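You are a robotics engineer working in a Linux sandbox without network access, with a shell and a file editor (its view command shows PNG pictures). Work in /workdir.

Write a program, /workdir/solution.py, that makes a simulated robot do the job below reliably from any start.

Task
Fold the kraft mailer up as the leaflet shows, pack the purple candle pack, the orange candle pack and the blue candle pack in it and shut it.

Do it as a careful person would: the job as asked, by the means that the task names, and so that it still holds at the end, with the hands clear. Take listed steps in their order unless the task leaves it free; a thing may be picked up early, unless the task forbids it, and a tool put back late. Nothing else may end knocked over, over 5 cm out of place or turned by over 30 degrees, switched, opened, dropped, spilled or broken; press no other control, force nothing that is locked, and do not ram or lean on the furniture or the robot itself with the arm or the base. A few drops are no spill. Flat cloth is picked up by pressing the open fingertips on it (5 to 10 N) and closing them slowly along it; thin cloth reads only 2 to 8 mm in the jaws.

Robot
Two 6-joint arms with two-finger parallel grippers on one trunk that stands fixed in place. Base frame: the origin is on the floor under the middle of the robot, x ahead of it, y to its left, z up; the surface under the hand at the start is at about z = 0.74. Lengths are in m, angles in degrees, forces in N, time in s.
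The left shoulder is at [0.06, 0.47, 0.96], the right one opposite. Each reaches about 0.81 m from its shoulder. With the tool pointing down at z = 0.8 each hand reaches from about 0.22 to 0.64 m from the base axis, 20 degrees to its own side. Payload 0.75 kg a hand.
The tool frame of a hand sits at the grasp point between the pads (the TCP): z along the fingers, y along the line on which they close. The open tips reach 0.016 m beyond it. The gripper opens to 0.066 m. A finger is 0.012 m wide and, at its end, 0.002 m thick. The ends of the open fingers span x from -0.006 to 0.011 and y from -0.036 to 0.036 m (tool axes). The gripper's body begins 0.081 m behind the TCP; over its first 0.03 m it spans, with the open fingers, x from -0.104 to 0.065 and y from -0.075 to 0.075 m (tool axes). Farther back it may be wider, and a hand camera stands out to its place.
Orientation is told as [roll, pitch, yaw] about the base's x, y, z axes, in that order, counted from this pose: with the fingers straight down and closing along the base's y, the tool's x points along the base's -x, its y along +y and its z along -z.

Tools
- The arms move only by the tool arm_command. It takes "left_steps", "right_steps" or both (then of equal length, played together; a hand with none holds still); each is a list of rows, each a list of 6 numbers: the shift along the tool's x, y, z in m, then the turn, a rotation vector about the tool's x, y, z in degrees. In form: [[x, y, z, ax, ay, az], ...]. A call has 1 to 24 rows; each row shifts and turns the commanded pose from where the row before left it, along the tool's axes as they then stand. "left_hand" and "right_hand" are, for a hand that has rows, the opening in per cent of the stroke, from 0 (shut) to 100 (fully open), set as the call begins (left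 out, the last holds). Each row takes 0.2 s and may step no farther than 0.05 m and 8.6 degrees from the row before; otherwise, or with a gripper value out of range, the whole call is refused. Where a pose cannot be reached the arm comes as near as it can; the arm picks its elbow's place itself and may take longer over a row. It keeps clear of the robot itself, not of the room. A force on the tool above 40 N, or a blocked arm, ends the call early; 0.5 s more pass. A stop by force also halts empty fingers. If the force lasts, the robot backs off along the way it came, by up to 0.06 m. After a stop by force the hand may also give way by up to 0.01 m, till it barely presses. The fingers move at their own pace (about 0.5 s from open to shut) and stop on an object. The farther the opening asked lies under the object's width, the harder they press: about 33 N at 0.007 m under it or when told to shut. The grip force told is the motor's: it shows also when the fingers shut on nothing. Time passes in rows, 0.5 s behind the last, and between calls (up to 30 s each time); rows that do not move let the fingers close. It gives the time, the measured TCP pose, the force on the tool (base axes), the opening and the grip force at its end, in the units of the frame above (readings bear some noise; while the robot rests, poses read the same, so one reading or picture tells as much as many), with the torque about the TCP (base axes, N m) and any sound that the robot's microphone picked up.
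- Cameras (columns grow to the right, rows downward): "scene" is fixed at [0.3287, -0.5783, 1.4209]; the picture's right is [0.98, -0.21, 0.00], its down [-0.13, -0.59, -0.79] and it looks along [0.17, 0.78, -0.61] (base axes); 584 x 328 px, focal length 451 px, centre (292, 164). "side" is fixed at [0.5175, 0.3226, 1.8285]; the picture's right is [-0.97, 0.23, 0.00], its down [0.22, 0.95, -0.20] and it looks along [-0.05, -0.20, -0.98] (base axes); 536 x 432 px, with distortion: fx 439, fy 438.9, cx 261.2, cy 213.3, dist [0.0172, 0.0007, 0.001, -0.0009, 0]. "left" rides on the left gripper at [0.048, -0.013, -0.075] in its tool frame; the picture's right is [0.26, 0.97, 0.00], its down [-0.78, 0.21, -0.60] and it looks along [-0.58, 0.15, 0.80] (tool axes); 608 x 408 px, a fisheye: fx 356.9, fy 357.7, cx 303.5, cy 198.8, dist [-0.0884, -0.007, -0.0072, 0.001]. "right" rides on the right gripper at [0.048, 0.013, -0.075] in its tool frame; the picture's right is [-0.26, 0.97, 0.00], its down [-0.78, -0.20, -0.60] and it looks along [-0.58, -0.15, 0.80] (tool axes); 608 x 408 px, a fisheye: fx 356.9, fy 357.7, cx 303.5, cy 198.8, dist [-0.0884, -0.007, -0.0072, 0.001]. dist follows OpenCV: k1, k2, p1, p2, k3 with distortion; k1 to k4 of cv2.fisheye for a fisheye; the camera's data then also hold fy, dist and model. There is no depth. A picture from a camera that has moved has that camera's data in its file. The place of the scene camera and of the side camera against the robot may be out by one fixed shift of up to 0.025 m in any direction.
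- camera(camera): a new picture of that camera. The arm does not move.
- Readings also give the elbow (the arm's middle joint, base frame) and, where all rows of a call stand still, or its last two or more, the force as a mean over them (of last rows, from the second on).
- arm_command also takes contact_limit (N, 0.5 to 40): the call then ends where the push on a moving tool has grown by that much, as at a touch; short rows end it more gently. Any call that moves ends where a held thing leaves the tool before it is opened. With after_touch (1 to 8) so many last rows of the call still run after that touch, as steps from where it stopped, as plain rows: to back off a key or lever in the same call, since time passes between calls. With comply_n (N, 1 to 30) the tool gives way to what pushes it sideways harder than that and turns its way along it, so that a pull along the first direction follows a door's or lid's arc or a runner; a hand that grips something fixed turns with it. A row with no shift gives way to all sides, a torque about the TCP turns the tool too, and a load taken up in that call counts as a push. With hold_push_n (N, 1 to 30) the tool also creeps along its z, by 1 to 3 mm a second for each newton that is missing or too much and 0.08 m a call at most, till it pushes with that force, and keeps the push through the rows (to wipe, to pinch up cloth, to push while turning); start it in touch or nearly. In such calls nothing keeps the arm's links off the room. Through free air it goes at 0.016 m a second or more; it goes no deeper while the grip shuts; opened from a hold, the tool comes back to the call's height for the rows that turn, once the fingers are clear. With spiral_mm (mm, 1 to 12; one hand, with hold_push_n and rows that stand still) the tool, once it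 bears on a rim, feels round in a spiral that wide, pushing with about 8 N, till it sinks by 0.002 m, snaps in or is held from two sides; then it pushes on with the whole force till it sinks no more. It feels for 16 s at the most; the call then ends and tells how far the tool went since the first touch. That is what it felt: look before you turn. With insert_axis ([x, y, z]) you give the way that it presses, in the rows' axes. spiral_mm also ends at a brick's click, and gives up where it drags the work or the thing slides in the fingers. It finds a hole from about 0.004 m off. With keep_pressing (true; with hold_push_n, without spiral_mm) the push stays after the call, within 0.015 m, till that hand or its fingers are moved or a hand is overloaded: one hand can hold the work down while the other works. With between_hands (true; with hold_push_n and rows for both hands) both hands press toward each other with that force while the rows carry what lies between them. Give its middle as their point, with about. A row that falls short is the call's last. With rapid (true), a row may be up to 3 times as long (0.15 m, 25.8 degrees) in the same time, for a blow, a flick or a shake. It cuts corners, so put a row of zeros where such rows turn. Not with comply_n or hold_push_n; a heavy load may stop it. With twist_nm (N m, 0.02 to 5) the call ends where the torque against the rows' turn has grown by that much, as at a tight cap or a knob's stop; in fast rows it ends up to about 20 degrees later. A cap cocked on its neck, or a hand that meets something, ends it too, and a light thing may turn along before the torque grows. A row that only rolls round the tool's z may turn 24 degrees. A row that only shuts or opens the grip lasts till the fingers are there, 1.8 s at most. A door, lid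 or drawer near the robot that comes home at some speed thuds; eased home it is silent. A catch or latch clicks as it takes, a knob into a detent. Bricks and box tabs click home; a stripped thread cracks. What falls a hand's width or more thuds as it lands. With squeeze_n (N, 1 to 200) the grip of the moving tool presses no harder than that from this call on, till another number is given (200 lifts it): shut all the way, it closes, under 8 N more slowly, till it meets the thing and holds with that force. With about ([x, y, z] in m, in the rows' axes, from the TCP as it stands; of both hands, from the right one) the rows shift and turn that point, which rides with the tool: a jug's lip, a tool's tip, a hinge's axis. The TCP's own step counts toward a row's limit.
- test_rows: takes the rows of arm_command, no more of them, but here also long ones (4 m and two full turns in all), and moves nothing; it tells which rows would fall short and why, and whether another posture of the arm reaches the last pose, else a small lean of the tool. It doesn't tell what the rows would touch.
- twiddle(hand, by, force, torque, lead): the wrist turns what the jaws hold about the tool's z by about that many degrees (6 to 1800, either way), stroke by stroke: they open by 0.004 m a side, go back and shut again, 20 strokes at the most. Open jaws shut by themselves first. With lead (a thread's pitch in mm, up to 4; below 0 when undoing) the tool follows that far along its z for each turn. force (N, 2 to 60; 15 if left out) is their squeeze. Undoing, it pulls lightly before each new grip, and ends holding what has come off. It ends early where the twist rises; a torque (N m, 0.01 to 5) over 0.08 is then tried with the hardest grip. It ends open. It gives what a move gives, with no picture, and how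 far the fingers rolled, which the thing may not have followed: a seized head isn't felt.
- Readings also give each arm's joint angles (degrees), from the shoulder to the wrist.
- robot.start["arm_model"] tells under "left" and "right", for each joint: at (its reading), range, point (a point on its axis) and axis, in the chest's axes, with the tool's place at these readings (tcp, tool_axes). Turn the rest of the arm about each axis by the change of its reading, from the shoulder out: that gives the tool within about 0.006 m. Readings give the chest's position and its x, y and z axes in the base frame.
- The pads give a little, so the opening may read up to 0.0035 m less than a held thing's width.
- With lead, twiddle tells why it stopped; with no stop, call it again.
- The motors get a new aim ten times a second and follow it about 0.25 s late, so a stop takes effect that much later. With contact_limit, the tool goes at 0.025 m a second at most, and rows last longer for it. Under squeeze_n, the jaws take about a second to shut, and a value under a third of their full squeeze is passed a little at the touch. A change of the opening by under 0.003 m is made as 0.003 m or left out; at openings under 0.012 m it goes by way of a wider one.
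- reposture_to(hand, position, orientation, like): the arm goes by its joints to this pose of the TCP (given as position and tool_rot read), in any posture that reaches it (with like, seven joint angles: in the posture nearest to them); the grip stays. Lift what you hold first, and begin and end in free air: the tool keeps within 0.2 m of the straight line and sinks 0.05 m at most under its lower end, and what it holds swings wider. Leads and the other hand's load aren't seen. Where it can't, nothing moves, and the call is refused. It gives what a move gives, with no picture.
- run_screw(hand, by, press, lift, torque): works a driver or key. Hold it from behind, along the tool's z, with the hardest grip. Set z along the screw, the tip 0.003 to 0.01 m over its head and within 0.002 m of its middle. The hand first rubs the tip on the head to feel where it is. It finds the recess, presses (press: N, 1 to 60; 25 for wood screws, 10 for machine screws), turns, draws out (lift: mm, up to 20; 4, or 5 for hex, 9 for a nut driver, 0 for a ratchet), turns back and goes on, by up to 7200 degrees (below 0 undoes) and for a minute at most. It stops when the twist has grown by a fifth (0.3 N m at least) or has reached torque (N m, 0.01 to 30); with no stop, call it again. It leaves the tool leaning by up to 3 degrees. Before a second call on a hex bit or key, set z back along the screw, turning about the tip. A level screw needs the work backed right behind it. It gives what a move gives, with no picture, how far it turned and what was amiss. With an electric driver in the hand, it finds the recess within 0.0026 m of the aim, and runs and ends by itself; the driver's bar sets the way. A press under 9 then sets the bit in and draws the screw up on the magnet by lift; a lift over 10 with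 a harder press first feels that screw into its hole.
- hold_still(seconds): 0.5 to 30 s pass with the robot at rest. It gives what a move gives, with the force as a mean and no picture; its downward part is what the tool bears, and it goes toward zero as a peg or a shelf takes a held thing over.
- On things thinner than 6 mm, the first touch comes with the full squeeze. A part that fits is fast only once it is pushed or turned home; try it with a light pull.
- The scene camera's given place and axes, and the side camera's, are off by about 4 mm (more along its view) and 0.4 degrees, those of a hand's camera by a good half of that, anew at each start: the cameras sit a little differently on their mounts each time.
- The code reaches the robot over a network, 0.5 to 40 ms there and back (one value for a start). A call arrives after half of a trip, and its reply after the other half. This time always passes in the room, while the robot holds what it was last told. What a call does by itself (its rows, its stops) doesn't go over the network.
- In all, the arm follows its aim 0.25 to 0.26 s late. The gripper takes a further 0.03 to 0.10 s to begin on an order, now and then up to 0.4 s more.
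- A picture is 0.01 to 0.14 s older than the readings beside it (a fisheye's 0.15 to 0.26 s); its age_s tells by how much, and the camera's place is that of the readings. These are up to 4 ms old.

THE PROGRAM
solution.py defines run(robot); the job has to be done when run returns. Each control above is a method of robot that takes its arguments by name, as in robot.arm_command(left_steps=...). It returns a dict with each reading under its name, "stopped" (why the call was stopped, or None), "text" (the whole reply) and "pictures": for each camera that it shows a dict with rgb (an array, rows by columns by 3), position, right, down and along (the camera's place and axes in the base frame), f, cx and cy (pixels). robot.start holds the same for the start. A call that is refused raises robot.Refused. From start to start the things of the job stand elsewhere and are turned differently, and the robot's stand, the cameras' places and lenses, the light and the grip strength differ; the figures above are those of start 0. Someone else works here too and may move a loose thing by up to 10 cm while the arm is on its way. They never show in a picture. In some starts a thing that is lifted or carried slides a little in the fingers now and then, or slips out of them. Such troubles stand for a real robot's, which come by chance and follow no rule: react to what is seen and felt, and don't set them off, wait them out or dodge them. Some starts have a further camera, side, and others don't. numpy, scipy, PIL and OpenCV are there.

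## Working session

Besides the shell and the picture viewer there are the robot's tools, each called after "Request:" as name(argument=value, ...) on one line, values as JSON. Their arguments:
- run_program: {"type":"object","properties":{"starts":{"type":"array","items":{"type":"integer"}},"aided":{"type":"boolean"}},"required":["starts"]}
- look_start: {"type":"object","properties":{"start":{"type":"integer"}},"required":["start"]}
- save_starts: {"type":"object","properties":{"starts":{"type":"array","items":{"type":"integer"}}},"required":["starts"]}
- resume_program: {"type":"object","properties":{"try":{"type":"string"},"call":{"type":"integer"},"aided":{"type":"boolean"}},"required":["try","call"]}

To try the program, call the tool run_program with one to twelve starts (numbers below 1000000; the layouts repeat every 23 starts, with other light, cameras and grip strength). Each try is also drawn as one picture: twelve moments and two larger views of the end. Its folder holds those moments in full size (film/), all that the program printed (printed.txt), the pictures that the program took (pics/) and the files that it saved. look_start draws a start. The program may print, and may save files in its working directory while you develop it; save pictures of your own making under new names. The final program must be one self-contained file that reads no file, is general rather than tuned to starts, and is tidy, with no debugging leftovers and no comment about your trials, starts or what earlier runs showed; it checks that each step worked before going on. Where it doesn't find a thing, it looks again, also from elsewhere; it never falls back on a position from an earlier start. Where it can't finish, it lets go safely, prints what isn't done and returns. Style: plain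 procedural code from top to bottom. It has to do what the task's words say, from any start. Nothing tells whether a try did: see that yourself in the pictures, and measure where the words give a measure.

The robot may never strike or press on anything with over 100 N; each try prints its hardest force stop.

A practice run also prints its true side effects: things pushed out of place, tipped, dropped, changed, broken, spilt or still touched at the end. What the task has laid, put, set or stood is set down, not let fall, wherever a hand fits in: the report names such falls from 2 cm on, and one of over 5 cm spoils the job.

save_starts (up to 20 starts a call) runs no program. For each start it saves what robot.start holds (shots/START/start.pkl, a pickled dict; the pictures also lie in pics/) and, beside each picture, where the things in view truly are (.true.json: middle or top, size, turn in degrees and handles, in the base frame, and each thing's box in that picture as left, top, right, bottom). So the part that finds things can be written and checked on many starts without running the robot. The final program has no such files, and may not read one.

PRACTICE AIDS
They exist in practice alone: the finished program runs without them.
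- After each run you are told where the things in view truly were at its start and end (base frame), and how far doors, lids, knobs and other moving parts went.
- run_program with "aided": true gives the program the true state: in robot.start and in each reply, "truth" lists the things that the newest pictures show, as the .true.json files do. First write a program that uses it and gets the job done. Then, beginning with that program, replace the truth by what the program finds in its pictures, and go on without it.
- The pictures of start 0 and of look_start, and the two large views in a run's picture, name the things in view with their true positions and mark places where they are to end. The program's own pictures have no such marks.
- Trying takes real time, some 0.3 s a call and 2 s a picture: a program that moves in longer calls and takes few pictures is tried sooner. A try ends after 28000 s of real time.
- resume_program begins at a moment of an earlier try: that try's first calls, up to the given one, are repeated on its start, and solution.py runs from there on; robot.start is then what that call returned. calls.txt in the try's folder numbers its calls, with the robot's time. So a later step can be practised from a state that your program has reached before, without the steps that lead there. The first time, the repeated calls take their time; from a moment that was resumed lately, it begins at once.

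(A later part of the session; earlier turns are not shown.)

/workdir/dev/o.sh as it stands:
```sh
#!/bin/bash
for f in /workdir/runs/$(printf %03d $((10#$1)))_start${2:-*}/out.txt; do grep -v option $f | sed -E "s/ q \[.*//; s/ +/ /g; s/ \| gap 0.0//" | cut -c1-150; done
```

Request:
run_program(starts=[37,40,33,36,35,63], aided=true)

```text
start 37: the program ran to its end; ended at 1680 s after 1179 calls; force stops 0; side effects: none; picture: runs/093_start37/film.png
truly, at the start (base frame, m): kraft mailer middle [0.46, 0.298, 0.741], turned -55.0 degrees; candle pack middle [0.396, -0.132, 0.787], turned -30.0 degrees; kraft mailer inside top [0.463, 0.301, 0.743], turned -55.0 degrees; candle pack middle [0.429, -0.077, 0.787], turned -30.0 degrees; candle pack middle [0.461, -0.021, 0.787], turned -30.0 degrees; kraft mailer back wall middle [0.531, 0.348, 0.741], turned to -0.0 degrees (shut 90.0, open 0.0); kraft mailer left outer wall middle [0.383, 0.41, 0.741], turned to -0.0 degrees (shut 90.0, open 0.0); kraft mailer left back ear middle [0.46, 0.449, 0.741], turned to 0.0 degrees (shut 90.0, open 0.0); kraft mailer left wall top middle [0.362, 0.44, 0.741], turned to 0.0 degrees (shut 90.0, open 0.0); kraft mailer front wall middle [0.389, 0.249, 0.741], turned to 0.0 degrees (shut 90.0, open 0.0); kraft mailer left front ear middle [0.319, 0.352, 0.741], turned to -0.0 degrees (shut 90.0, open 0.0); order rack middle [0.429, -0.077, 0.756], turned -30.0 degrees; kraft mailer lid middle [0.601, 0.396, 0.741], turned to -0.0 degrees (shut 90.0, open 0.0); kraft mailer left lid wing middle [0.535, 0.491, 0.741], turned to 0.0 degrees (shut 90.0, open 0.0); kraft mailer left inner wall middle [0.342, 0.469, 0.741], turned to 0.0 degrees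 (shut 90.0, open 0.0); kraft mailer right back ear middle [0.6, 0.245, 0.741], turned to 0.0 degrees (shut 90.0, open 0.0)
truly, at the end (base frame, m): kraft mailer middle [0.402, 0.155, 0.741], turned -92.0 degrees; kraft mailer left wall top middle [0.405, 0.255, 0.807], turned to 88.0 degrees (shut 90.0, open 0.0); kraft mailer left lid wing middle [0.406, 0.244, 0.78], turned to 95.0 degrees (shut 90.0, open 0.0); kraft mailer right wall top middle [0.399, 0.054, 0.806], turned to 92.9 degrees (shut 90.0, open 0.0); kraft mailer left outer wall middle [0.405, 0.258, 0.774], turned to 89.6 degrees (shut 90.0, open 0.0); kraft mailer left inner wall middle [0.405, 0.251, 0.775], turned to 91.3 degrees (shut 90.0, open 0.0); kraft mailer lid middle [0.402, 0.155, 0.804], turned to 91.4 degrees (shut 90.0, open 0.0); kraft mailer right outer wall middle [0.399, 0.051, 0.774], turned to 89.6 degrees (shut 90.0, open 0.0); kraft mailer right lid wing middle [0.401, 0.065, 0.78], turned to 95.1 degrees (shut 90.0, open 0.0); kraft mailer right inner wall middle [0.399, 0.058, 0.774], turned to 86.5 degrees (shut 90.0, open 0.0); order rack middle [0.432, -0.078, 0.756], turned -33.0 degrees; kraft mailer front wall middle [0.347, 0.156, 0.774], turned to 89.3 degrees (shut 90.0, open 0.0); kraft mailer back wall middle [0.455, 0.153, 0.774], turned to 91.1 degrees (shut 90.0, open 0.0); red t-shirt middle [0.72, -0.207, 0.767], its own corners (two of the hem, then the upper outer ends) [[0.694, -0.284, 0.745], [0.617, -0.129, 0.745], [0.745, -0.142, 0.745], [0.733, -0.228, 0.745]], the middle of its top edge [0.747, -0.14, 0.746], 19% lying open; plastic tray middle [0.7, -0.22, 0.758], turned -90.0 degrees
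truly, parts that move: kraft mailer back wall turns from 90 (shut) to 0 (open) degrees: -0 at the start, -0 to 141.5 on the way, 91.1 at the end; kraft mailer left outer wall turns from 90 (shut) to 0 (open) degrees: -0 at the start, -0 to 90.6 on the way, 89.6 at the end; kraft mailer left back ear turns from 90 (shut) to 0 (open) degrees: 0 at the start, -36.4 to 158.6 on the way, 89.5 at the end; kraft mailer left wall top turns from 90 (shut) to 0 (open) degrees: 0 at the start, 0 to 98.6 on the way, 88 at the end; kraft mailer front wall turns from 90 (shut) to 0 (open) degrees: 0 at the start, 0 to 147.6 on the way, 89.3 at the end; kraft mailer left front ear turns from 90 (shut) to 0 (open) degrees: -0 at the start, -27.4 to 172 on the way, 89.5 at the end; kraft mailer lid turns from 90 (shut) to 0 (open) degrees: -0 at the start, -2.1 to 91.4 on the way, 91.4 at the end; kraft mailer left lid wing turns from 90 (shut) to 0 (open) degrees: 0 at the start, -18.5 to 164.7 on the way, 95 at the end
The mailer is folded, packed and shut.

start 40: the program ran to its end; ended at 1672 s after 1170 calls; force stops 0; side effects: none; picture: runs/093_start40/film.png
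truly, at the start (base frame, m): kraft mailer middle [0.441, 0.218, 0.741], turned -66.0 degrees; candle pack middle [0.442, -0.203, 0.787], turned 46.0 degrees; kraft mailer inside top [0.445, 0.219, 0.743], turned -66.0 degrees; candle pack middle [0.396, -0.159, 0.787], turned 46.0 degrees; candle pack middle [0.35, -0.114, 0.787], turned 46.0 degrees; order rack middle [0.396, -0.159, 0.756], turned 46.0 degrees; kraft mailer right front ear middle [0.413, 0.07, 0.741], turned to -0.0 degrees (shut 90.0, open 0.0); kraft mailer front wall middle [0.362, 0.183, 0.741], turned to 0.0 degrees (shut 90.0, open 0.0); kraft mailer right inner wall middle [0.524, 0.028, 0.741], turned to 0.0 degrees (shut 90.0, open 0.0); kraft mailer right wall top middle [0.51, 0.06, 0.741], turned to 0.0 degrees (shut 90.0, open 0.0); kraft mailer right outer wall middle [0.495, 0.093, 0.741], turned to -0.0 degrees (shut 90.0, open 0.0); kraft mailer left front ear middle [0.313, 0.297, 0.741], turned to -0.0 degrees (shut 90.0, open 0.0); kraft mailer left outer wall middle [0.387, 0.342, 0.741], turned to -0.0 degrees (shut 90.0, open 0.0); kraft mailer back wall middle [0.52, 0.252, 0.741], turned to -0.0 degrees (shut 90.0, open 0.0); kraft mailer left wall top middle [0.372, 0.375, 0.741], turned to 0.0 degrees (shut 90.0, open 0.0); kraft mailer right back ear middle [0.569, 0.138, 0.741], turned to 0.0 degrees (shut 90.0, open 0.0)
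truly, at the end (base frame, m): kraft mailer middle [0.395, 0.164, 0.741], turned -83.0 degrees; kraft mailer left wall top middle [0.384, 0.264, 0.806], turned to 90.7 degrees (shut 90.0, open 0.0); kraft mailer left lid wing middle [0.386, 0.254, 0.78], turned to 95.5 degrees (shut 90.0, open 0.0); kraft mailer left outer wall middle [0.383, 0.267, 0.774], turned to 89.6 degrees (shut 90.0, open 0.0); kraft mailer left inner wall middle [0.384, 0.26, 0.774], turned to 88.7 degrees (shut 90.0, open 0.0); kraft mailer right wall top middle [0.407, 0.065, 0.806], turned to 92.5 degrees (shut 90.0, open 0.0); kraft mailer lid middle [0.395, 0.164, 0.804], turned to 91.5 degrees (shut 90.0, open 0.0); kraft mailer right outer wall middle [0.407, 0.061, 0.774], turned to 89.6 degrees (shut 90.0, open 0.0); kraft mailer right lid wing middle [0.407, 0.075, 0.78], turned to 93.8 degrees (shut 90.0, open 0.0); kraft mailer right inner wall middle [0.406, 0.069, 0.774], turned to 86.8 degrees (shut 90.0, open 0.0); kraft mailer front wall middle [0.341, 0.158, 0.774], turned to 89.4 degrees (shut 90.0, open 0.0); kraft mailer tuck flap middle [0.344, 0.158, 0.773], turned to 88.1 degrees (shut 90.0, open 0.0); kraft mailer back wall middle [0.448, 0.17, 0.774], turned to 91.0 degrees (shut 90.0, open 0.0); order rack middle [0.396, -0.159, 0.756], turned 46.0 degrees
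truly, parts that move: kraft mailer right front ear turns from 90 (shut) to 0 (open) degrees: -0 at the start, -26.8 to 172 on the way, 89.5 at the end; kraft mailer front wall turns from 90 (shut) to 0 (open) degrees: 0 at the start, 0 to 147.6 on the way, 89.4 at the end; kraft mailer right inner wall turns from 90 (shut) to 0 (open) degrees: 0 at the start, 0 to 113.2 on the way, 86.8 at the end; kraft mailer right wall top turns from 90 (shut) to 0 (open) degrees: 0 at the start, 0 to 99.1 on the way, 92.5 at the end; kraft mailer right outer wall turns from 90 (shut) to 0 (open) degrees: -0 at the start, -1.7 to 90.6 on the way, 89.6 at the end; kraft mailer left front ear turns from 90 (shut) to 0 (open) degrees: -0 at the start, -27.8 to 172 on the way, 89.5 at the end; kraft mailer left outer wall turns from 90 (shut) to 0 (open) degrees: -0 at the start, -0 to 90.6 on the way, 89.6 at the end; kraft mailer back wall turns from 90 (shut) to 0 (open) degrees: -0 at the start, -0 to 150.2 on the way, 91 at the end
The mailer is folded, packed and shut.

start 33: the program ran to its end; ended at 1458 s after 931 calls; force stops 0; side effects: none; picture: runs/093_start33/film.png
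truly, at the start (base frame, m): kraft mailer middle [0.437, 0.205, 0.741], turned -59.0 degrees; candle pack middle [0.315, -0.103, 0.787], turned -91.0 degrees; kraft mailer inside top [0.44, 0.207, 0.743], turned -59.0 degrees; candle pack middle [0.379, -0.104, 0.787], turned -91.0 degrees; candle pack middle [0.443, -0.105, 0.787], turned -91.0 degrees; order rack middle [0.379, -0.104, 0.756], turned -91.0 degrees; kraft mailer back wall middle [0.511, 0.25, 0.741], turned to -0.0 degrees (shut 90.0, open 0.0); kraft mailer front wall middle [0.363, 0.161, 0.741], turned to 0.0 degrees (shut 90.0, open 0.0); kraft mailer left outer wall middle [0.367, 0.322, 0.741], turned to -0.0 degrees (shut 90.0, open 0.0); kraft mailer left back ear middle [0.446, 0.355, 0.741], turned to 0.0 degrees (shut 90.0, open 0.0); kraft mailer left front ear middle [0.3, 0.267, 0.741], turned to -0.0 degrees (shut 90.0, open 0.0); kraft mailer left wall top middle [0.349, 0.352, 0.741], turned to 0.0 degrees (shut 90.0, open 0.0); kraft mailer right outer wall middle [0.507, 0.089, 0.741], turned to -0.0 degrees (shut 90.0, open 0.0); kraft mailer lid middle [0.584, 0.293, 0.741], turned to -0.0 degrees (shut 90.0, open 0.0); kraft mailer left inner wall middle [0.33, 0.383, 0.741], turned to 0.0 degrees (shut 90.0, open 0.0); kraft mailer right back ear middle [0.574, 0.143, 0.741], turned to 0.0 degrees (shut 90.0, open 0.0)
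truly, at the end (base frame, m): kraft mailer middle [0.37, 0.115, 0.741], turned -87.0 degrees; candle pack middle [0.377, 0.144, 0.751], turned -2.0 degrees; kraft mailer inside top [0.374, 0.116, 0.743], turned -87.0 degrees; candle pack middle [0.375, 0.147, 0.768], turned 180.0 degrees; candle pack middle [0.443, -0.105, 0.787], turned -91.0 degrees; kraft mailer left lid wing middle [0.422, 0.234, 0.859], turned to -3.7 degrees (shut 90.0, open 0.0); kraft mailer tuck flap middle [0.427, 0.118, 0.94], turned to 0.1 degrees (shut 90.0, open 0.0); kraft mailer left wall top middle [0.365, 0.216, 0.806], turned to 91.9 degrees (shut 90.0, open 0.0); kraft mailer right lid wing middle [0.405, 0.027, 0.86], turned to 95.3 degrees (shut 90.0, open 0.0); kraft mailer right wall top middle [0.374, 0.015, 0.806], turned to 93.0 degrees (shut 90.0, open 0.0); kraft mailer lid middle [0.425, 0.118, 0.859], turned to -1.3 degrees (shut 90.0, open 0.0); kraft mailer left outer wall middle [0.365, 0.219, 0.774], turned to 89.6 degrees (shut 90.0, open 0.0); kraft mailer left front ear middle [0.335, 0.214, 0.773], turned to 89.5 degrees (shut 90.0, open 0.0); kraft mailer left inner wall middle [0.365, 0.212, 0.774], turned to 87.5 degrees (shut 90.0, open 0.0); kraft mailer left back ear middle [0.395, 0.217, 0.773], turned to 89.5 degrees (shut 90.0, open 0.0); order rack middle [0.379, -0.104, 0.756], turned -91.0 degrees
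truly, parts that move: kraft mailer back wall turns from 90 (shut) to 0 (open) degrees: -0 at the start, -0 to 138.8 on the way, 89.8 at the end; kraft mailer front wall turns from 90 (shut) to 0 (open) degrees: 0 at the start, 0 to 147.8 on the way, 89.8 at the end; kraft mailer left outer wall turns from 90 (shut) to 0 (open) degrees: -0 at the start, -0 to 90.6 on the way, 89.6 at the end; kraft mailer left back ear turns from 90 (shut) to 0 (open) degrees: 0 at the start, -37.4 to 161.3 on the way, 89.5 at the end; kraft mailer left front ear turns from 90 (shut) to 0 (open) degrees: -0 at the start, -27.8 to 172 on the way, 89.5 at the end; kraft mailer left wall top turns from 90 (shut) to 0 (open) degrees: 0 at the start, 0 to 98.7 on the way, 91.9 at the end; kraft mailer right outer wall turns from 90 (shut) to 0 (open) degrees: -0 at the start, -0.7 to 90.6 on the way, 89.6 at the end; kraft mailer lid turns from 90 (shut) to 0 (open) degrees: -0 at the start, -1.6 to 8.1 on the way, -1.3 at the end
Trouble with taking a candle pack to the mailer: no pack is left in the rack.
Trouble with taking a candle pack to the mailer: no pack is left in the rack.
Trouble with taking a candle pack to the mailer: no pack is left in the rack.
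Stopped, because taking a candle pack to the mailer did not work. Not done: packing the candle packs, folding the left wing and the tuck flap, shutting the lid.

start 36: the program ran to its end; ended at 1999 s after 1323 calls; force stops 0; side effects: none; picture: runs/093_start36/film.png
truly, at the start (base frame, m): kraft mailer middle [0.425, 0.197, 0.741], turned -64.0 degrees; candle pack middle [0.312, -0.098, 0.787], turned -95.0 degrees; kraft mailer inside top [0.428, 0.199, 0.743], turned -64.0 degrees; candle pack middle [0.376, -0.103, 0.787], turned -95.0 degrees; candle pack middle [0.44, -0.109, 0.787], turned -95.0 degrees; kraft mailer left outer wall middle [0.366, 0.32, 0.741], turned to -0.0 degrees (shut 90.0, open 0.0); order rack middle [0.376, -0.103, 0.756], turned -95.0 degrees; kraft mailer left front ear middle [0.294, 0.272, 0.741], turned to -0.0 degrees (shut 90.0, open 0.0); kraft mailer front wall middle [0.347, 0.16, 0.741], turned to 0.0 degrees (shut 90.0, open 0.0); kraft mailer left wall top middle [0.35, 0.352, 0.741], turned to 0.0 degrees (shut 90.0, open 0.0); kraft mailer left back ear middle [0.448, 0.346, 0.741], turned to 0.0 degrees (shut 90.0, open 0.0); kraft mailer left inner wall middle [0.335, 0.384, 0.741], turned to 0.0 degrees (shut 90.0, open 0.0); kraft mailer back wall middle [0.503, 0.235, 0.741], turned to -0.0 degrees (shut 90.0, open 0.0); kraft mailer left lid wing middle [0.529, 0.376, 0.741], turned to 0.0 degrees (shut 90.0, open 0.0); kraft mailer right front ear middle [0.402, 0.049, 0.741], turned to -0.0 degrees (shut 90.0, open 0.0); kraft mailer right outer wall middle [0.484, 0.075, 0.741], turned to -0.0 degrees (shut 90.0, open 0.0)
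truly, at the end (base frame, m): kraft mailer middle [0.418, 0.161, 0.741], turned -82.0 degrees; candle pack middle [0.418, 0.194, 0.784], turned 180.0 degrees; kraft mailer inside top [0.422, 0.162, 0.743], turned -82.0 degrees; candle pack middle [0.415, 0.201, 0.768], turned -178.0 degrees; candle pack middle [0.418, 0.199, 0.751], turned -177.0 degrees; kraft mailer left lid wing middle [0.41, 0.253, 0.837], turned to 90.2 degrees (shut 90.0, open 0.0); kraft mailer tuck flap middle [0.391, 0.158, 0.911], turned to 19.8 degrees (shut 90.0, open 0.0); kraft mailer left wall top middle [0.404, 0.261, 0.806], turned to 90.8 degrees (shut 90.0, open 0.0); kraft mailer lid middle [0.442, 0.165, 0.85], turned to 32.8 degrees (shut 90.0, open 0.0); kraft mailer right lid wing middle [0.435, 0.073, 0.837], turned to 96.1 degrees (shut 90.0, open 0.0); kraft mailer left outer wall middle [0.403, 0.264, 0.774], turned to 89.6 degrees (shut 90.0, open 0.0); kraft mailer left inner wall middle [0.404, 0.257, 0.774], turned to 88.6 degrees (shut 90.0, open 0.0); kraft mailer left back ear middle [0.433, 0.265, 0.772], turned to 89.5 degrees (shut 90.0, open 0.0); kraft mailer left front ear middle [0.374, 0.256, 0.773], turned to 89.5 degrees (shut 90.0, open 0.0); kraft mailer right wall top middle [0.432, 0.062, 0.806], turned to 92.0 degrees (shut 90.0, open 0.0); kraft mailer right outer wall middle [0.432, 0.059, 0.774], turned to 89.6 degrees (shut 90.0, open 0.0)
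truly, parts that move: kraft mailer left outer wall turns from 90 (shut) to 0 (open) degrees: -0 at the start, -0 to 90.6 on the way, 89.6 at the end; kraft mailer left front ear turns from 90 (shut) to 0 (open) degrees: -0 at the start, -27.5 to 172 on the way, 89.5 at the end; kraft mailer front wall turns from 90 (shut) to 0 (open) degrees: 0 at the start, 0 to 147.3 on the way, 90 at the end; kraft mailer left wall top turns from 90 (shut) to 0 (open) degrees: 0 at the start, 0 to 98.9 on the way, 90.8 at the end; kraft mailer left back ear turns from 90 (shut) to 0 (open) degrees: 0 at the start, -42.6 to 160.9 on the way, 89.5 at the end; kraft mailer left inner wall turns from 90 (shut) to 0 (open) degrees: 0 at the start, 0 to 111.4 on the way, 88.6 at the end; kraft mailer back wall turns from 90 (shut) to 0 (open) degrees: -0 at the start, -0 to 152 on the way, 91 at the end; kraft mailer left lid wing turns from 90 (shut) to 0 (open) degrees: 0 at the start, -17.8 to 166.4 on the way, 90.2 at the end
Trouble with shutting the lid: the tuck flap has missed the mailer.
Trouble with placing the mailer: the mailer has moved.
Trouble with shutting the lid: the tuck flap has missed the mailer.
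Trouble with standing the lid up: the right hand finds no room to work.
Trouble with standing the lid up: the right hand finds no room to work.
Trouble with standing the lid up: the right hand finds no room to work.
Trouble with shutting the lid: standing the lid up did not work.
Trouble with standing the lid up: the right hand finds no room to work.
Trouble with standing the lid up: the right hand finds no room to work.
Trouble with standing the lid up: the right hand finds no room to work.
Trouble with shutting the lid: standing the lid up did not work.
Stopped, because shutting the lid did not work. Not done: shutting the lid.

start 35: the program ran to its end; ended at 1485 s after 1031 calls; force stops 0; side effects: order pack1 on the floor; order pack2 on the floor; pack rack was pushed out of place; picture: runs/093_start35/film.png
truly, at the start (base frame, m): kraft mailer middle [0.398, 0.108, 0.741], turned -59.0 degrees; candle pack middle [0.369, -0.212, 0.787], turned -88.0 degrees; kraft mailer inside top [0.401, 0.11, 0.743], turned -59.0 degrees; candle pack middle [0.433, -0.211, 0.787], turned -88.0 degrees; candle pack middle [0.497, -0.209, 0.787], turned -88.0 degrees; order rack middle [0.433, -0.211, 0.756], turned -88.0 degrees; kraft mailer front wall middle [0.323, 0.064, 0.741], turned to 0.0 degrees (shut 90.0, open 0.0); kraft mailer right front ear middle [0.387, -0.042, 0.741], turned to -0.0 degrees (shut 90.0, open 0.0); kraft mailer left front ear middle [0.261, 0.171, 0.741], turned to -0.0 degrees (shut 90.0, open 0.0); kraft mailer left outer wall middle [0.328, 0.225, 0.741], turned to -0.0 degrees (shut 90.0, open 0.0); kraft mailer right wall top middle [0.485, -0.04, 0.741], turned to 0.0 degrees (shut 90.0, open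 0.0); kraft mailer right inner wall middle [0.503, -0.07, 0.741], turned to 0.0 degrees (shut 90.0, open 0.0); kraft mailer left wall top middle [0.31, 0.256, 0.741], turned to -0.0 degrees (shut 90.0, open 0.0); kraft mailer right outer wall middle [0.467, -0.009, 0.741], turned to -0.0 degrees (shut 90.0, open 0.0); kraft mailer left inner wall middle [0.292, 0.286, 0.741], turned to 0.0 degrees (shut 90.0, open 0.0); kraft mailer back wall middle [0.472, 0.152, 0.741], turned to -0.0 degrees (shut 90.0, open 0.0)
truly, at the end (base frame, m): kraft mailer middle [0.367, 0.14, 0.741], turned -87.0 degrees; candle pack middle [0.372, 0.165, 0.751], turned 176.0 degrees; kraft mailer inside top [0.371, 0.14, 0.743], turned -87.0 degrees; candle pack middle [0.097, -0.635, 0.008], turned 9.0 degrees; kraft mailer left lid wing middle [0.42, 0.258, 0.859], turned to -3.7 degrees (shut 90.0, open 0.0); kraft mailer tuck flap middle [0.426, 0.143, 0.94], turned to -0.1 degrees (shut 90.0, open 0.0); kraft mailer right lid wing middle [0.404, 0.052, 0.86], turned to 95.8 degrees (shut 90.0, open 0.0); kraft mailer left wall top middle [0.362, 0.24, 0.807], turned to 90.2 degrees (shut 90.0, open 0.0); order rack middle [0.379, -0.058, 0.791], turned -2.0 degrees; kraft mailer right wall top middle [0.372, 0.04, 0.806], turned to 92.1 degrees (shut 90.0, open 0.0); kraft mailer lid middle [0.423, 0.143, 0.859], turned to -1.5 degrees (shut 90.0, open 0.0); kraft mailer left outer wall middle [0.362, 0.243, 0.774], turned to 89.6 degrees (shut 90.0, open 0.0); kraft mailer left inner wall middle [0.363, 0.236, 0.775], turned to 89.2 degrees (shut 90.0, open 0.0); kraft mailer right front ear middle [0.341, 0.039, 0.773], turned to 89.7 degrees (shut 90.0, open 0.0); kraft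 mailer right outer wall middle [0.372, 0.036, 0.774], turned to 89.6 degrees (shut 90.0, open 0.0); kraft mailer right inner wall middle [0.371, 0.044, 0.774], turned to 87.3 degrees (shut 90.0, open 0.0)
truly, parts that move: kraft mailer front wall turns from 90 (shut) to 0 (open) degrees: 0 at the start, 0 to 147.4 on the way, 89.6 at the end; kraft mailer right front ear turns from 90 (shut) to 0 (open) degrees: -0 at the start, -26.1 to 172 on the way, 89.7 at the end; kraft mailer left front ear turns from 90 (shut) to 0 (open) degrees: -0 at the start, -27.8 to 172 on the way, 89.5 at the end; kraft mailer left outer wall turns from 90 (shut) to 0 (open) degrees: -0 at the start, -0 to 90.6 on the way, 89.6 at the end; kraft mailer right wall top turns from 90 (shut) to 0 (open) degrees: 0 at the start, -0.2 to 98.4 on the way, 92.1 at the end; kraft mailer right inner wall turns from 90 (shut) to 0 (open) degrees: 0 at the start, 0 to 112.5 on the way, 87.3 at the end; kraft mailer left wall top turns from 90 (shut) to 0 (open) degrees: -0 at the start, -0 to 98.6 on the way, 90.2 at the end; kraft mailer right outer wall turns from 90 (shut) to 0 (open) degrees: -0 at the start, -0.1 to 90.7 on the way, 89.6 at the end
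Trouble with taking a candle pack to the mailer: the mailer is not where it was.
Trouble with taking a candle pack to the mailer: the rack is not to be seen.
Trouble with taking a candle pack to the mailer: the rack is not to be seen.
Trouble with taking a candle pack to the mailer: the rack is not to be seen.
Stopped, because taking a candle pack to the mailer did not work. Not done: packing the candle packs, folding the left wing and the tuck flap, shutting the lid.

start 63: the program ran to its end; ended at 1949 s after 1451 calls; force stops 0; side effects: none; picture: runs/093_start63/film.png
truly, at the start (base frame, m): kraft mailer middle [0.441, 0.218, 0.741], turned -66.0 degrees; candle pack middle [0.442, -0.203, 0.787], turned 46.0 degrees; kraft mailer inside top [0.445, 0.219, 0.743], turned -66.0 degrees; candle pack middle [0.396, -0.159, 0.787], turned 46.0 degrees; candle pack middle [0.35, -0.115, 0.787], turned 46.0 degrees; kraft mailer front wall middle [0.362, 0.183, 0.741], turned to 0.0 degrees (shut 90.0, open 0.0); kraft mailer right front ear middle [0.413, 0.07, 0.741], turned to -0.0 degrees (shut 90.0, open 0.0); kraft mailer left front ear middle [0.314, 0.297, 0.741], turned to -0.0 degrees (shut 90.0, open 0.0); order rack middle [0.396, -0.159, 0.756], turned 46.0 degrees; kraft mailer right outer wall middle [0.496, 0.093, 0.741], turned to -0.0 degrees (shut 90.0, open 0.0); kraft mailer right wall top middle [0.51, 0.06, 0.741], turned to 0.0 degrees (shut 90.0, open 0.0); kraft mailer left outer wall middle [0.387, 0.342, 0.741], turned to -0.0 degrees (shut 90.0, open 0.0); kraft mailer back wall middle [0.52, 0.252, 0.741], turned to -0.0 degrees (shut 90.0, open 0.0); kraft mailer right inner wall middle [0.524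, 0.028, 0.741], turned to 0.0 degrees (shut 90.0, open 0.0); kraft mailer left wall top middle [0.372, 0.375, 0.741], turned to 0.0 degrees (shut 90.0, open 0.0); kraft mailer right back ear middle [0.569, 0.138, 0.741], turned to 0.0 degrees (shut 90.0, open 0.0)
truly, at the end (base frame, m): kraft mailer middle [0.517, 0.044, 0.741], turned -136.0 degrees; candle pack middle [0.539, 0.06, 0.768], turned 132.0 degrees; candle pack middle [0.524, 0.066, 0.784], turned 127.0 degrees; kraft mailer tuck flap middle [0.487, 0.074, 0.872], turned to 71.8 degrees (shut 90.0, open 0.0); kraft mailer left lid wing middle [0.582, 0.106, 0.829], turned to 94.6 degrees (shut 90.0, open 0.0); kraft mailer left wall top middle [0.589, 0.113, 0.807], turned to 89.7 degrees (shut 90.0, open 0.0); kraft mailer lid middle [0.53, 0.03, 0.845], turned to 41.8 degrees (shut 90.0, open 0.0); kraft mailer right lid wing middle [0.452, -0.02, 0.829], turned to 94.4 degrees (shut 90.0, open 0.0); kraft mailer right wall top middle [0.445, -0.026, 0.806], turned to 92.6 degrees (shut 90.0, open 0.0); kraft mailer left inner wall middle [0.586, 0.111, 0.775], turned to 89.6 degrees (shut 90.0, open 0.0); kraft mailer left outer wall middle [0.591, 0.116, 0.774], turned to 89.6 degrees (shut 90.0, open 0.0); kraft mailer front wall middle [0.479, 0.082, 0.774], turned to 89.7 degrees (shut 90.0, open 0.0); kraft mailer right outer wall middle [0.442, -0.028, 0.774], turned to 89.6 degrees (shut 90.0, open 0.0); kraft mailer right inner wall middle [0.447, -0.024, 0.774], turned to 86.8 degrees (shut 90.0, open 0.0); order rack middle [0.396, -0.159, 0.756], turned 46.0 degrees; kraft mailer back wall middle [0.554, 0.005, 0.774], turned to 90.3 degrees (shut 90.0, open 0.0)
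truly, parts that move: kraft mailer front wall turns from 90 (shut) to 0 (open) degrees: 0 at the start, 0 to 147.2 on the way, 89.7 at the end; kraft mailer right front ear turns from 90 (shut) to 0 (open) degrees: -0 at the start, -25.3 to 172 on the way, 89.5 at the end; kraft mailer left front ear turns from 90 (shut) to 0 (open) degrees: -0 at the start, -26.9 to 172 on the way, 89.5 at the end; kraft mailer right outer wall turns from 90 (shut) to 0 (open) degrees: -0 at the start, -2.7 to 90.4 on the way, 89.6 at the end; kraft mailer right wall top turns from 90 (shut) to 0 (open) degrees: 0 at the start, 0 to 98.4 on the way, 92.6 at the end; kraft mailer left outer wall turns from 90 (shut) to 0 (open) degrees: -0 at the start, -0 to 90.7 on the way, 89.6 at the end; kraft mailer back wall turns from 90 (shut) to 0 (open) degrees: -0 at the start, -0 to 150.2 on the way, 90.3 at the end; kraft mailer right inner wall turns from 90 (shut) to 0 (open) degrees: 0 at the start, 0 to 113.5 on the way, 86.8 at the end
Trouble with taking a candle pack to the mailer: a pack has slipped out of the fingers.
Trouble with placing the mailer: the mailer has moved.
Trouble with placing the mailer: the mailer has moved.
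Trouble with placing the mailer: the mailer has moved.
Trouble with shutting the lid: placing the mailer did not work.
Trouble with placing the mailer: the mailer has moved.
Trouble with placing the mailer: the mailer has moved.
Trouble with placing the mailer: the mailer has moved.
Trouble with shutting the lid: placing the mailer did not work.
Trouble with placing the mailer: the mailer has moved.
Trouble with placing the mailer: the mailer has moved.
Trouble with placing the mailer: the mailer has moved.
Trouble with shutting the lid: placing the mailer did not work.
Stopped, because shutting the lid did not work. Not done: shutting the lid.
```

```bash
cd /workdir; echo == 33; dev/o.sh 93 33 | sed -n '/MARK placed/,$p' | grep -v "LOOK\|~\| look" | cut -c1-150 | head -32; echo == 35; dev/o.sh 93 35 | sed -n '/MARK placed/,$p' | grep -v "LOOK\|~" | cut -c1-150 | head -22; echo == 63; dev/o.sh 93 63 | sed -n '/MARK wing2/,$p' | cut -c1-150 | head -48
```

```text
== 33
#756 t1224 MARK placed
#765 t1237 [76] rack (380 -107 -92) (379 -104 -91) 98 0.89
#770 t1241 rack still True 116 0.84
#775 t1249 gripped r 208 -63 65 | err -1 1 3 | F -4 3 -1 | gap 16.0
#777 t1252 lifted r 210 -65 133 | err 1 -1 1 | F -2 0 -4 | gap 16.0
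#785 t1263 stood r -28 0 57 | err 1 0 3 | F 11 -5 10 | gap 16.0
#795 t1274 packs (-29 9 11 y85 t180)
#812 t1293 felt l -19 -0 21 | err 1 -0 6 | F -2 -2 9
#828 t1313 [85] rack (381 -106 88) (379 -104 -91) 114 1.00
#835 t1330 rack still True 108 0.90
#840 t1338 gripped r 229 -0 65 | err -0 1 3 | F -1 -1 0 | gap 16.0
#842 t1341 lifted r 230 -2 131 | err 1 -1 -1 | F -1 2 -6 | gap 16.0
#852 t1363 stood r -17 -1 72 | err 0 -1 1 | F 5 -2 8 | gap 16.0
#862 t1373 packs (-29 9 11 y85 t180) (-30 7 28 y-93 t0)
#879 t1393 felt l -18 0 37 | err 2 0 5 | F 1 1 6
#895 t1412 [94] rack (381 -106 88) (379 -104 -91) 124 1.00
#902 t1430 rack still True 96 0.85
#907 t1438 gripped r 223 -66 65 | err -1 -1 3 | F 1 -0 -4
#909 t1441 lifted r 226 -66 132 | err 1 -1 -0 | F -0 -0 -5
#909 t1441 PRINT Trouble with taking a candle pack to the mailer: no pack is left in the rack.
#917 t1448 PRINT Trouble with taking a candle pack to the mailer: no pack is left in the rack.
#923 t1452 PRINT Trouble with taking a candle pack to the mailer: no pack is left in the rack.
#929 t1456 FAILED Trouble('taking a candle pack to the mailer did not work') achieve:1962 < pack_mailer:2152 < do_job:2212
#931 t1458 PRINT Stopped, because taking a candle pack to the mailer did not work. Not done: packing the candle packs, folding the left wing and the t
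#931 t1458 real 1920
== 35
#825 t1234 MARK placed
#835 t1248 [76] rack (438 -214 -89) (433 -211 -88) 108 0.99
#841 t1256 rack still True 229 0.88
#846 t1263 gripped r 334 -10 65 | err -2 -0 3 | F 4 -4 3 | gap 16.6
#848 t1266 lifted r 339 -13 126 | err 3 -3 -6 | F -5 8 -6 | gap 16.6
#849 t1266 !! arm_command None ['heard: thud, thud, thud']
#856 t1283 [77] look FAILED (376 113 -89) d(0 0 -0) E(1 -25 -2) 307 0.51 
#856 t1283 PRINT Trouble with taking a candle pack to the mailer: the mailer is not where it was.
#870 t1298 [79] look (371 138 -88) d(0 -4 -0) E(-3 0 -1) 337 0.67 
#873 t1302 stood r -24 2 56 | err 1 2 4 | F 5 -1 9 | gap 16.1
#883 t1311 packs (-26 5 11 y-97 t0)
#899 t1328 [85] look (375 143 -88) d(-2 -0 -0) E(-0 5 -1) 653 0.76 
#904 t1335 felt l -19 1 21 | err 1 1 6 | F -1 -2 11
#942 t1383 PRINT Trouble with taking a candle pack to the mailer: the rack is not to be seen.
#981 t1430 PRINT Trouble with taking a candle pack to the mailer: the rack is not to be seen.
#1020 t1476 PRINT Trouble with taking a candle pack to the mailer: the rack is not to be seen.
#1029 t1482 FAILED Trouble('taking a candle pack to the mailer did not work') achieve:1962 < pack_mailer:2152 < do_job:2212
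#1031 t1485 PRINT Stopped, because taking a candle pack to the mailer did not work. Not done: packing the candle packs, folding the left wing and the 
#1031 t1485 real 2031
== 63
#1108 t1583 MARK wing2
#1116 t1601 [110] look (407 157 -94) d(-0 -0 0) E(1 -1 1) 361 0.95 
#1118 t1604 !! arm_command stopped in row 12 (left hand): the held thing left the tool; the commanded pose is now the measured one ['stopped in row 12
#1119 t1607 !! reposture_to stopped (left hand): the held thing left the tool; the commanded pose is now the measured one ['stopped (left hand): the h
#1124 t1612 !! arm_command stopped in row 13 (left hand): the held thing left the tool; the commanded pose is now the measured one ['stopped in row 13
#1129 t1626 twisted l -9 48 174 | err 1 -2 3 | F -1 -4 5 | gap 7.6
#1130 t1626 [111] ~twisted (403 154 -95) tu=86
#1138 t1636 [112] LOOK (412 154 -95) d(2 5 -1) E(1 -1 0) 415 0.96 li=2/1 tu=47/48 2s
#1138 t1636 MARK tuck
#1148 t1648 [113] LOOK (410 156 -95) d(-1 -2 0) E(-1 1 0) 758 0.93 li=1/1 tu=46/48 2s
#1148 t1648 MARK placed22
#1155 t1658 [114] look (411 154 -95) d(2 0 0) E(-1 -1 0) 574 0.92 
#1157 t1662 stop r 9 -59 32 | err 1 -3 0 | F 15 -3 4
#1166 t1675 [115] look (411 154 -95) d(-0 0 -0) E(0 -1 0) 327 0.97 
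#1169 t1683 carried 25 l -23 3 128 | err -1 -6 -2 | F 2 7 2 | gap 56.4
#1174 t1684 [116] LOOK (411 154 -95) d(0 0 0) E(-1 -1 0) 330 0.92 li=28/28 tu=108/107 2s
#1175 t1687 carried 33 l -22 -0 120 | err -1 -7 -4 | F 1 7 2 | gap 51.8
#1176 t1689 carried 42 l -23 -4 114 | err -2 -4 -5 | F -0 7 2 | gap 51.2
#1181 t1690 [117] LOOK (410 155 -94) d(-1 -2 1) E(-1 -2 -0) 295 0.96 li=36/35 tu=122/123 2s
#1182 t1693 carried 49 l -25 -8 109 | err -5 -0 -4 | F 0 10 -0 | gap 49.4
#1183 t1694 carried 55 l -26 -11 104 | err -8 2 -2 | F -0 7 3 | gap 49.6
#1184 t1694 !! arm_command stopped in row 3 (left hand): the held thing left the tool; the commanded pose is now the measured one ['stopped in row 3 (
#1186 t1698 carried 61 l -22 -16 96 | err -7 3 -2 | F -4 -1 6 | gap 47.6
#1191 t1699 [118] LOOK (407 155 -91) d(-0 -3 3) E(-0 -2 0) 328 0.95 li=55/55 tu=114/125 2s
#1192 t1702 carried 66 l -24 -21 91 | err -9 4 -2 | F -0 9 1 | gap 47.8
#1193 t1703 carried 71 l -23 -25 87 | err -9 4 1 | F -6 0 13 | gap 51.0
#1193 t1703 carried 71 l -23 -25 87 | err -9 4 1 | F -6 0 13 | gap 51.0
#1195 t1703 [119] ~ (394 158 -87) ba=91 fr=91 li=64 tu=115 Lwi=95 Rwi=94
#1199 t1711 home l -20 -22 94 | err 2 10 16 | F -1 4 16 | gap 60.0
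#1201 t1711 [120] ~ (395 158 -87) ba=91 fr=90 li=67 tu=105 Lwi=95 Rwi=94
#1202 t1713 harder l -20 -22 93 | err 2 10 16 | F 0 1 25 | gap 60.2
#1204 t1713 [121] ~ (395 158 -87) ba=91 fr=89 li=68 tu=105 Lwi=95 Rwi=94
#1215 t1726 [122] LOOK (411 160 -85) d(-4 4 6) E(1 -0 0) 508 0.97 li=37/37 tu=73/71 3s
#1220 t1730 [123] LOOK (411 160 -85) d(-0 -0 0) E(1 -0 0) 515 0.98 li=37/37 tu=73/71 1s
#1229 t1738 [124] look (427 147 -90) d(15 14 -6) E(-0 -0 1) 303 0.70 li*=37/69 
#1229 t1738 PRINT Trouble with placing the mailer: the mailer has moved.
#1242 t1751 [125] LOOK (427 147 -90) d(0 -0 0) E(1 -1 -0) 528 0.97 li=41/41 1s
#1251 t1759 [126] look (440 138 -94) d(9 13 -4) E(-0 0 0) 335 0.67 li*=41/70 
#1251 t1759 PRINT Trouble with placing the mailer: the mailer has moved.
#1264 t1772 [127] LOOK (440 137 -94) d(1 0 -0) E(-0 -0 0) 525 0.99 li=41/42 1s
#1273 t1780 [128] look (453 126 -98) d(10 14 -5) E(0 -0 1) 333 0.69 li*=41/69 
#1273 t1780 PRINT Trouble with placing the mailer: the mailer has moved.
#1286 t1794 [129] LOOK (453 126 -98) d(0 -0 0) E(-0 1 1) 579 0.98 li=41/42 1s
#1286 t1794 PRINT Trouble with shutting the lid: placing the mailer did not work.
#1293 t1798 [130] LOOK (453 126 -98) d(0 -0 0) E(-0 1 1) 577 0.99 li=41/42 tu=73/71 3s
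#1298 t1802 [131] LOOK (453 126 -98) d(-0 -0 0) E(-0 1 1) 564 0.99 li=41/42 tu=73/71 1s
#1307 t1811 [132] look (467 113 -104) d(11 16 -6) E(1 1 1) 339 0.76 li*=41/69 
#1307 t1811 PRINT Trouble with placing the mailer: the mailer has moved.
```

```bash
cd /workdir; dev/o.sh 93 63 | sed -n '/MARK placed$/,/MARK packed/p' | grep -v "LOOK\|~\| look\|rack" | cut -c1-150; for d in runs/09[0123]_start*; do echo ${d:5} $(grep " packs " $d/out.txt | tail -1 | sed 's/.*packs//; s/ t180//g; s/ t0//g') slips $(grep -c "slipped\|(right hand): the held" $d/out.txt); done | cut -c1-120
```

```text
#792 t1190 MARK placed
#813 t1217 gripped r 310 74 65 | err -0 1 3 | F -6 10 1 | gap 16.0
#815 t1218 !! arm_command stopped in row 7 (right hand): the held thing left the tool; the commanded pose is now the measured one ['stopped in row 7 (
#818 t1223 lifted r 311 72 133 | err 1 -1 1 | F 0 -2 -5
#818 t1223 PRINT Trouble with taking a candle pack to the mailer: a pack has slipped out of the fingers.
#848 t1257 gripped r 309 76 64 | err -1 2 2 | F -4 5 -0 | gap 16.0
#850 t1259 lifted r 312 73 132 | err 1 -1 -0 | F 0 -1 -6 | gap 16.0
#860 t1273 stood r -28 -0 57 | err 1 -0 4 | F 10 -6 9 | gap 16.0
#870 t1285 packs (-18 -5 11 y-90 t0)
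#890 t1306 felt l -18 1 19 | err 2 1 9 | F -4 -3 13
#917 t1341 gripped r 265 29 61 | err 0 0 -1 | F 1 -2 4 | gap 16.0
#919 t1344 lifted r 266 29 132 | err 1 0 -0 | F 0 -1 -5 | gap 16.0
#929 t1357 stood r -16 -1 70 | err 1 -1 0 | F 12 -7 7 | gap 16.0
#939 t1367 packs (-17 -4 11 y-90 t0) (-25 8 28 y-93 t0)
#959 t1387 felt l -17 -0 36 | err 3 -0 9 | F -5 -2 13
#988 t1425 gripped r 220 -15 62 | err 0 1 -0 | F 2 -2 2 | gap 16.0
#990 t1428 lifted r 221 -17 131 | err 1 -0 -1 | F 1 1 -6 | gap 16.0
#1000 t1441 stood r -16 -0 88 | err 0 -0 1 | F -2 2 7 | gap 16.0
#1010 t1452 packs (-17 -4 11 y-90 t0) (-25 8 28 y-94 t0) (-17 -3 44 y-99 t0)
#1029 t1472 felt l -19 0 54 | err 1 0 5 | F -2 -1 7
#1037 t1479 MARK packed
090_start0 (-25 8 11 y-95) (-26 9 28 y-94) (-24 11 44 y-94) slips 0
090_start2 (-31 6 11 y88) (-28 10 28 y-99) (-30 7 44 y-95) slips 0
090_start3 (-31 10 44 y84) (-31 10 28 y84) (-35 7 11 y85) slips 2
090_start7 slips 0
091_start11 (-29 10 44 y-95) (-39 10 28 y-94) (-31 9 11 y-94) slips 0
091_start15 (-18 9 44 y89) (-28 7 28 y-93) (-28 7 11 y-92) slips 0
091_start16 (-26 8 11 y85) (-28 8 28 y-95) (-19 6 44 y-98) slips 0
091_start17 slips 0
091_start19 (-28 10 11 y-97) (-31 10 28 y-96) (-19 11 44 y-95) slips 0
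091_start20 (-24 10 44 y-94) (-29 11 28 y-95) (-27 10 11 y-95) slips 0
091_start21 (-29 10 44 y84) (-29 11 28 y-94) (-28 7 11 y-95) slips 0
091_start22 (-32 11 44 y84) (-40 8 28 y-95) (-33 7 11 y-93) slips 0
091_start7 (-21 4 11 y-94) (-27 6 28 y-94) (-33 8 44 y-92) slips 0
092_start23 (-28 9 11 y-93) (-32 10 28 y-92) (-25 10 44 y-96) slips 0
092_start24 (-20 5 44 y-96) (-24 11 28 y-93) (-22 8 11 y86) slips 0
092_start25 (-28 5 11 y85) (-30 7 28 y-96) (-32 10 44 y-92) slips 0
092_start26 (-25 6 44 y83) (-31 10 28 y84) (-31 11 11 y85) slips 0
092_start27 (-28 7 11 y-96) (-32 11 28 y-94) (-32 8 44 y-94) slips 0
092_start28 (-21 10 44 y89) (-26 7 28 y-92) (-24 10 11 y-94) slips 0
092_start29 (-28 9 11 y-94) (-30 10 28 y-94) (-23 10 44 y-94) slips 0
092_start31 (-24 11 44 y85) (-31 9 28 y-95) (-27 6 11 y-95) slips 0
092_start32 (-26 9 44 y88) (-32 10 28 y-95) (-23 11 11 y-96) slips 0
092_start37 (-26 8 11 y84) (-28 9 28 y85) slips 0
092_start40 (-21 10 11 y-96) (-27 5 28 y-91) (-19 6 44 y-87) slips 2
092_start41 (-28 5 44 y84) (-28 4 28 y83) (-30 8 11 y85) slips 0
093_start33 (-29 9 11 y85) (-30 7 28 y-93) slips 0
093_start35 (-26 5 11 y-97) slips 0
093_start36 (-26 9 44 y-94) (-34 4 28 y-92) (-31 6 11 y-92) slips 0
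093_start37 (-23 5 11 y85) (-28 4 28 y86) (-25 7 44 y86) slips 0
093_start40 (-30 8 11 y-92) (-22 9 28 y-94) (-19 9 44 y-95) slips 0
093_start63 (-17 -4 11 y-90) (-25 8 28 y-94) (-17 -3 44 y-99) slips 2
```

```bash
cd /workdir; dev/o.sh 93 36 | sed -n '/MARK wing2/,$p' | cut -c1-130 | head -44
```

```text
#1038 t1622 MARK wing2
#1044 t1634 [113] look (403 157 -95) d(-1 1 0) E(1 1 -1) 231 1.00 
#1048 t1648 twisted l -10 47 181 | err 0 -0 5 | F -1 1 4 | gap 8.7
#1049 t1648 [114] ~twisted (404 159 -94) tu=61
#1050 t1648 !! arm_command stopped in row 10 (left hand): the held thing left the tool; the commanded pose is now the measured one
#1060 t1663 [115] LOOK (401 155 -94) d(2 -2 0) E(-0 -1 -0) 341 0.93 li=-0/-0 tu=33 1s
#1060 t1663 MARK tuck
#1069 t1673 [116] LOOK (401 156 -94) d(-1 0 0) E(0 -0 -0) 564 0.89 li=-0/-0 tu=33/32 1s
#1069 t1673 MARK placed22
#1075 t1683 [117] look (401 155 -94) d(1 -0 -0) E(0 -1 -0) 459 0.86 
#1077 t1686 stop r 8 -58 33 | err 0 -2 1 | F 12 -3 3
#1085 t1700 [118] look (400 156 -95) d(-1 -1 -0) E(-2 -1 -1) 275 0.96 
#1088 t1708 carried 25 l -21 3 130 | err 1 -5 -0 | F 1 7 3 | gap 56.4
#1092 t1709 [119] LOOK (402 156 -94) d(-0 2 0) E(0 -0 -0) 198 0.76 li=32/50 tu=108/26 1s
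#1093 t1711 carried 33 l -24 5 124 | err -0 -3 1 | F 2 8 4 | gap 51.2
#1094 t1713 carried 42 l -24 -1 118 | err -2 2 3 | F 0 7 4 | gap 51.0
#1098 t1714 [120] LOOK (404 156 -93) d(-0 2 1) E(-0 -0 -0) 250 0.94 li=59/60 tu=109/-5 1s
#1102 t1724 PRINT Trouble with shutting the lid: the tuck flap has missed the mailer.
#1114 t1738 [121] LOOK (411 155 -89) d(1 7 4) E(1 -0 -1) 572 0.97 li=31/31 tu=12/13 2s
#1120 t1745 [122] look (411 157 -89) d(-2 0 -0) E(1 -0 -1) 356 0.97 
#1125 t1753 clamp r 41 -54 50 | err -0 0 -1 | F -2 2 26 | gap 2.4
#1130 t1760 [123] look FAILED (411 157 -89) d(0 0 -0) E(-1 -9 0) 113 0.61 
#1132 t1762 !! arm_command stopped in row 9 (left hand): the held thing left the tool; the commanded pose is now the measured one 
#1133 t1765 !! reposture_to stopped (left hand): the held thing left the tool; the commanded pose is now the measured one ['stoppe
#1138 t1770 !! arm_command stopped in row 9 (left hand): the held thing left the tool; the commanded pose is now the measured one 
#1143 t1782 twisted l -53 96 178 | err 2 -2 2 | F -2 -11 0 | gap 7.3
#1144 t1782 [124] ~twisted (424 165 -90) li=-13 tu=-5
#1151 t1792 [125] LOOK (421 161 -91) d(-4 11 -2) E(0 0 -1) 272 1.00 li=8/5 tu=-2 1s
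#1159 t1810 [126] look (422 162 -91) d(-1 0 0) E(1 1 -1) 217 1.00 
#1163 t1825 twisted l -10 33 174 | err 0 -1 5 | F -2 -4 6 | gap 8.5
#1164 t1825 [127] ~twisted (423 165 -90) tu=89
#1165 t1825 !! arm_command stopped in row 3 (left hand): the held thing left the tool; the commanded pose is now the measured one 
#1169 t1829 !! arm_command stopped in row 1 (left hand): the held thing left the tool; the commanded pose is now the measured one 
#1179 t1844 [128] LOOK (420 162 -90) d(1 -2 1) E(0 0 -0) 291 0.99 li=7/6 tu=48/50 1s
#1188 t1854 [129] LOOK (416 163 -90) d(-2 -4 1) E(0 0 -1) 593 0.98 li=7/6 tu=48/50 1s
#1198 t1865 [130] look (419 134 -88) d(29 3 1) E(0 0 -0) 526 0.95 
#1198 t1865 PRINT Trouble with placing the mailer: the mailer has moved.
#1210 t1877 [131] LOOK (419 134 -88) d(1 -0 0) E(-0 -1 -0) 600 0.98 li=6/6 1s
#1218 t1886 [132] look (423 128 -89) d(6 3 -1) E(1 0 -1) 485 0.95 
#1220 t1889 carrying l -101 -17 42 | err -1 -1 2 | F -5 -7 2 | gap 8.5
#1231 t1901 [133] LOOK (405 159 -94) d(1 0 0) E(0 -0 -1) 605 0.96 li=2/2 Lwi*=99/90 1s
#1231 t1901 MARK placed222
#1237 t1910 [134] look (405 158 -94) d(1 -0 -0) E(-0 -1 -1) 467 0.95 Lwi*=99/90 
#1239 t1914 stop r 8 -57 33 | err -0 -1 1 | F 14 -4 4
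```

```bash
cd /workdir; dev/o.sh 93 36 | sed -n '/MARK placed222/,$p' | cut -c1-130 | sed -n 4,14p; for s in 37 40; do dev/o.sh 93 $s | sed -n '/MARK tuck/,$p' | grep "LOOK\|carried [27]\|~" | cut -c1-110 | uniq; done; grep -h -A2 "carried 71" runs/09[12]_start*/out.txt | grep -o "li=[-0-9]* tu=[-0-9]*" | tr '\n' ';'
```

```text
#1244 t1921 [135] look (404 159 -94) d(-1 -1 -0) E(-1 0 -1) 253 0.98 Lwi*=99/90 
#1247 t1928 carried 25 l -21 4 131 | err 1 -5 1 | F 1 7 4 | gap 56.4
#1251 t1929 [136] LOOK (409 159 -93) d(1 5 1) E(0 0 -0) 205 0.77 li=32/50 tu=107/28 Lwi*=99/90 1s
#1252 t1932 carried 33 l -21 5 122 | err 1 -4 -0 | F 2 9 2 | gap 51.1
#1253 t1933 carried 42 l -24 -2 117 | err -1 -1 2 | F 2 8 3 | gap 51.0
#1257 t1934 [137] LOOK (413 160 -91) d(-2 3 2) E(-0 1 -1) 267 0.93 li=61/61 tu=119/-6 Lwi*=99/90 1s
#1261 t1944 PRINT Trouble with shutting the lid: the tuck flap has missed the mailer.
#1273 t1958 [138] LOOK (416 158 -82) d(3 3 9) E(-0 0 -0) 522 0.97 li=32/33 tu=22/20 Lwi*=99/90 2s
#1273 t1958 PRINT Trouble with standing the lid up: the right hand finds no room to work.
#1279 t1963 [139] LOOK (416 157 -82) d(0 0 -0) E(0 0 -0) 513 0.92 li=32/33 tu=24/20 Lwi*=99/90 2s
#1279 t1963 PRINT Trouble with standing the lid up: the right hand finds no room to work.
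#1113 t1602 [111] LOOK (401 157 -95) d(-0 0 0) E(1 -1 -0) 727 0.97 li=2/1 tu=49/51 2s
#1134 t1638 carried 25 l -24 4 129 | err -2 -5 -1 | F -0 7 2 | gap 54.6
#1139 t1639 [114] LOOK (402 156 -95) d(0 -1 0) E(-1 -2 -0) 328 0.93 li=28/26 tu=108/109 2s
#1146 t1645 [115] LOOK (401 155 -95) d(1 -0 0) E(-0 -2 0) 300 0.93 li=39/38 tu=114/115 2s
#1157 t1655 [116] LOOK (399 155 -93) d(0 -2 2) E(-0 -3 1) 352 0.98 li=59/58 tu=116/117 2s
#1159 t1659 carried 71 l -22 -24 84 | err -6 -1 -3 | F -1 1 7 | gap 50.4
#1161 t1659 [117] ~ (400 155 -92) ba=91 fr=91 li=70 tu=109 Lwi=95 Rwi=95
#1168 t1668 [118] ~ (401 155 -92) ba=91 fr=89 li=91 tu=88 Lwi=95 Rwi=95
#1179 t1680 [119] LOOK (399 158 -92) d(-3 -0 2) E(-1 -2 0) 837 0.99 li=88/91 tu=89/88 3s
#1100 t1590 [109] LOOK (403 161 -94) d(-2 -1 0) E(-1 0 0) 753 0.97 li=1/2 tu=48/49 1s
#1121 t1626 carried 25 l -23 5 129 | err -1 -4 -1 | F 1 7 2 | gap 54.5
#1126 t1627 [112] LOOK (404 160 -94) d(0 1 0) E(0 -1 0) 316 0.94 li=28/26 tu=108/108 2s
#1135 t1634 [113] LOOK (401 162 -93) d(-1 -3 1) E(-0 -1 -0) 343 0.96 li=38/34 tu=121/122 2s
#1149 t1646 [114] LOOK (397 163 -89) d(-1 -4 4) E(-0 -1 1) 387 0.96 li=55/54 tu=104/123 2s
#1151 t1650 carried 71 l -24 -23 85 | err -9 7 -1 | F -2 6 7 | gap 49.9
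#1153 t1650 [115] ~ (385 165 -86) ba=91 fr=91 li=66 tu=120 Lwi=96 Rwi=94
#1159 t1658 [116] ~ (387 165 -85) ba=91 fr=89 li=92 tu=88 Lwi=96 Rwi=94
#1170 t1672 [117] LOOK (403 167 -83) d(-4 5 6) E(-0 0 -0) 877 0.99 li=88/92 tu=93/88 3s
li=72 tu=114;li=70 tu=107;li=74 tu=102;li=68 tu=115;li=71 tu=104;li=69 tu=108;li=65 tu=117;li=74 tu=102;li=73 tu=106;li=72 tu=105;li=72 tu=104;li=70 tu=106;li=73 tu=103;li=64 tu=113;li=65 tu=115;li=69 tu=113;li=72 tu=104;li=86 tu=-37;li=86 tu=-25;li=75 tu=109;
```

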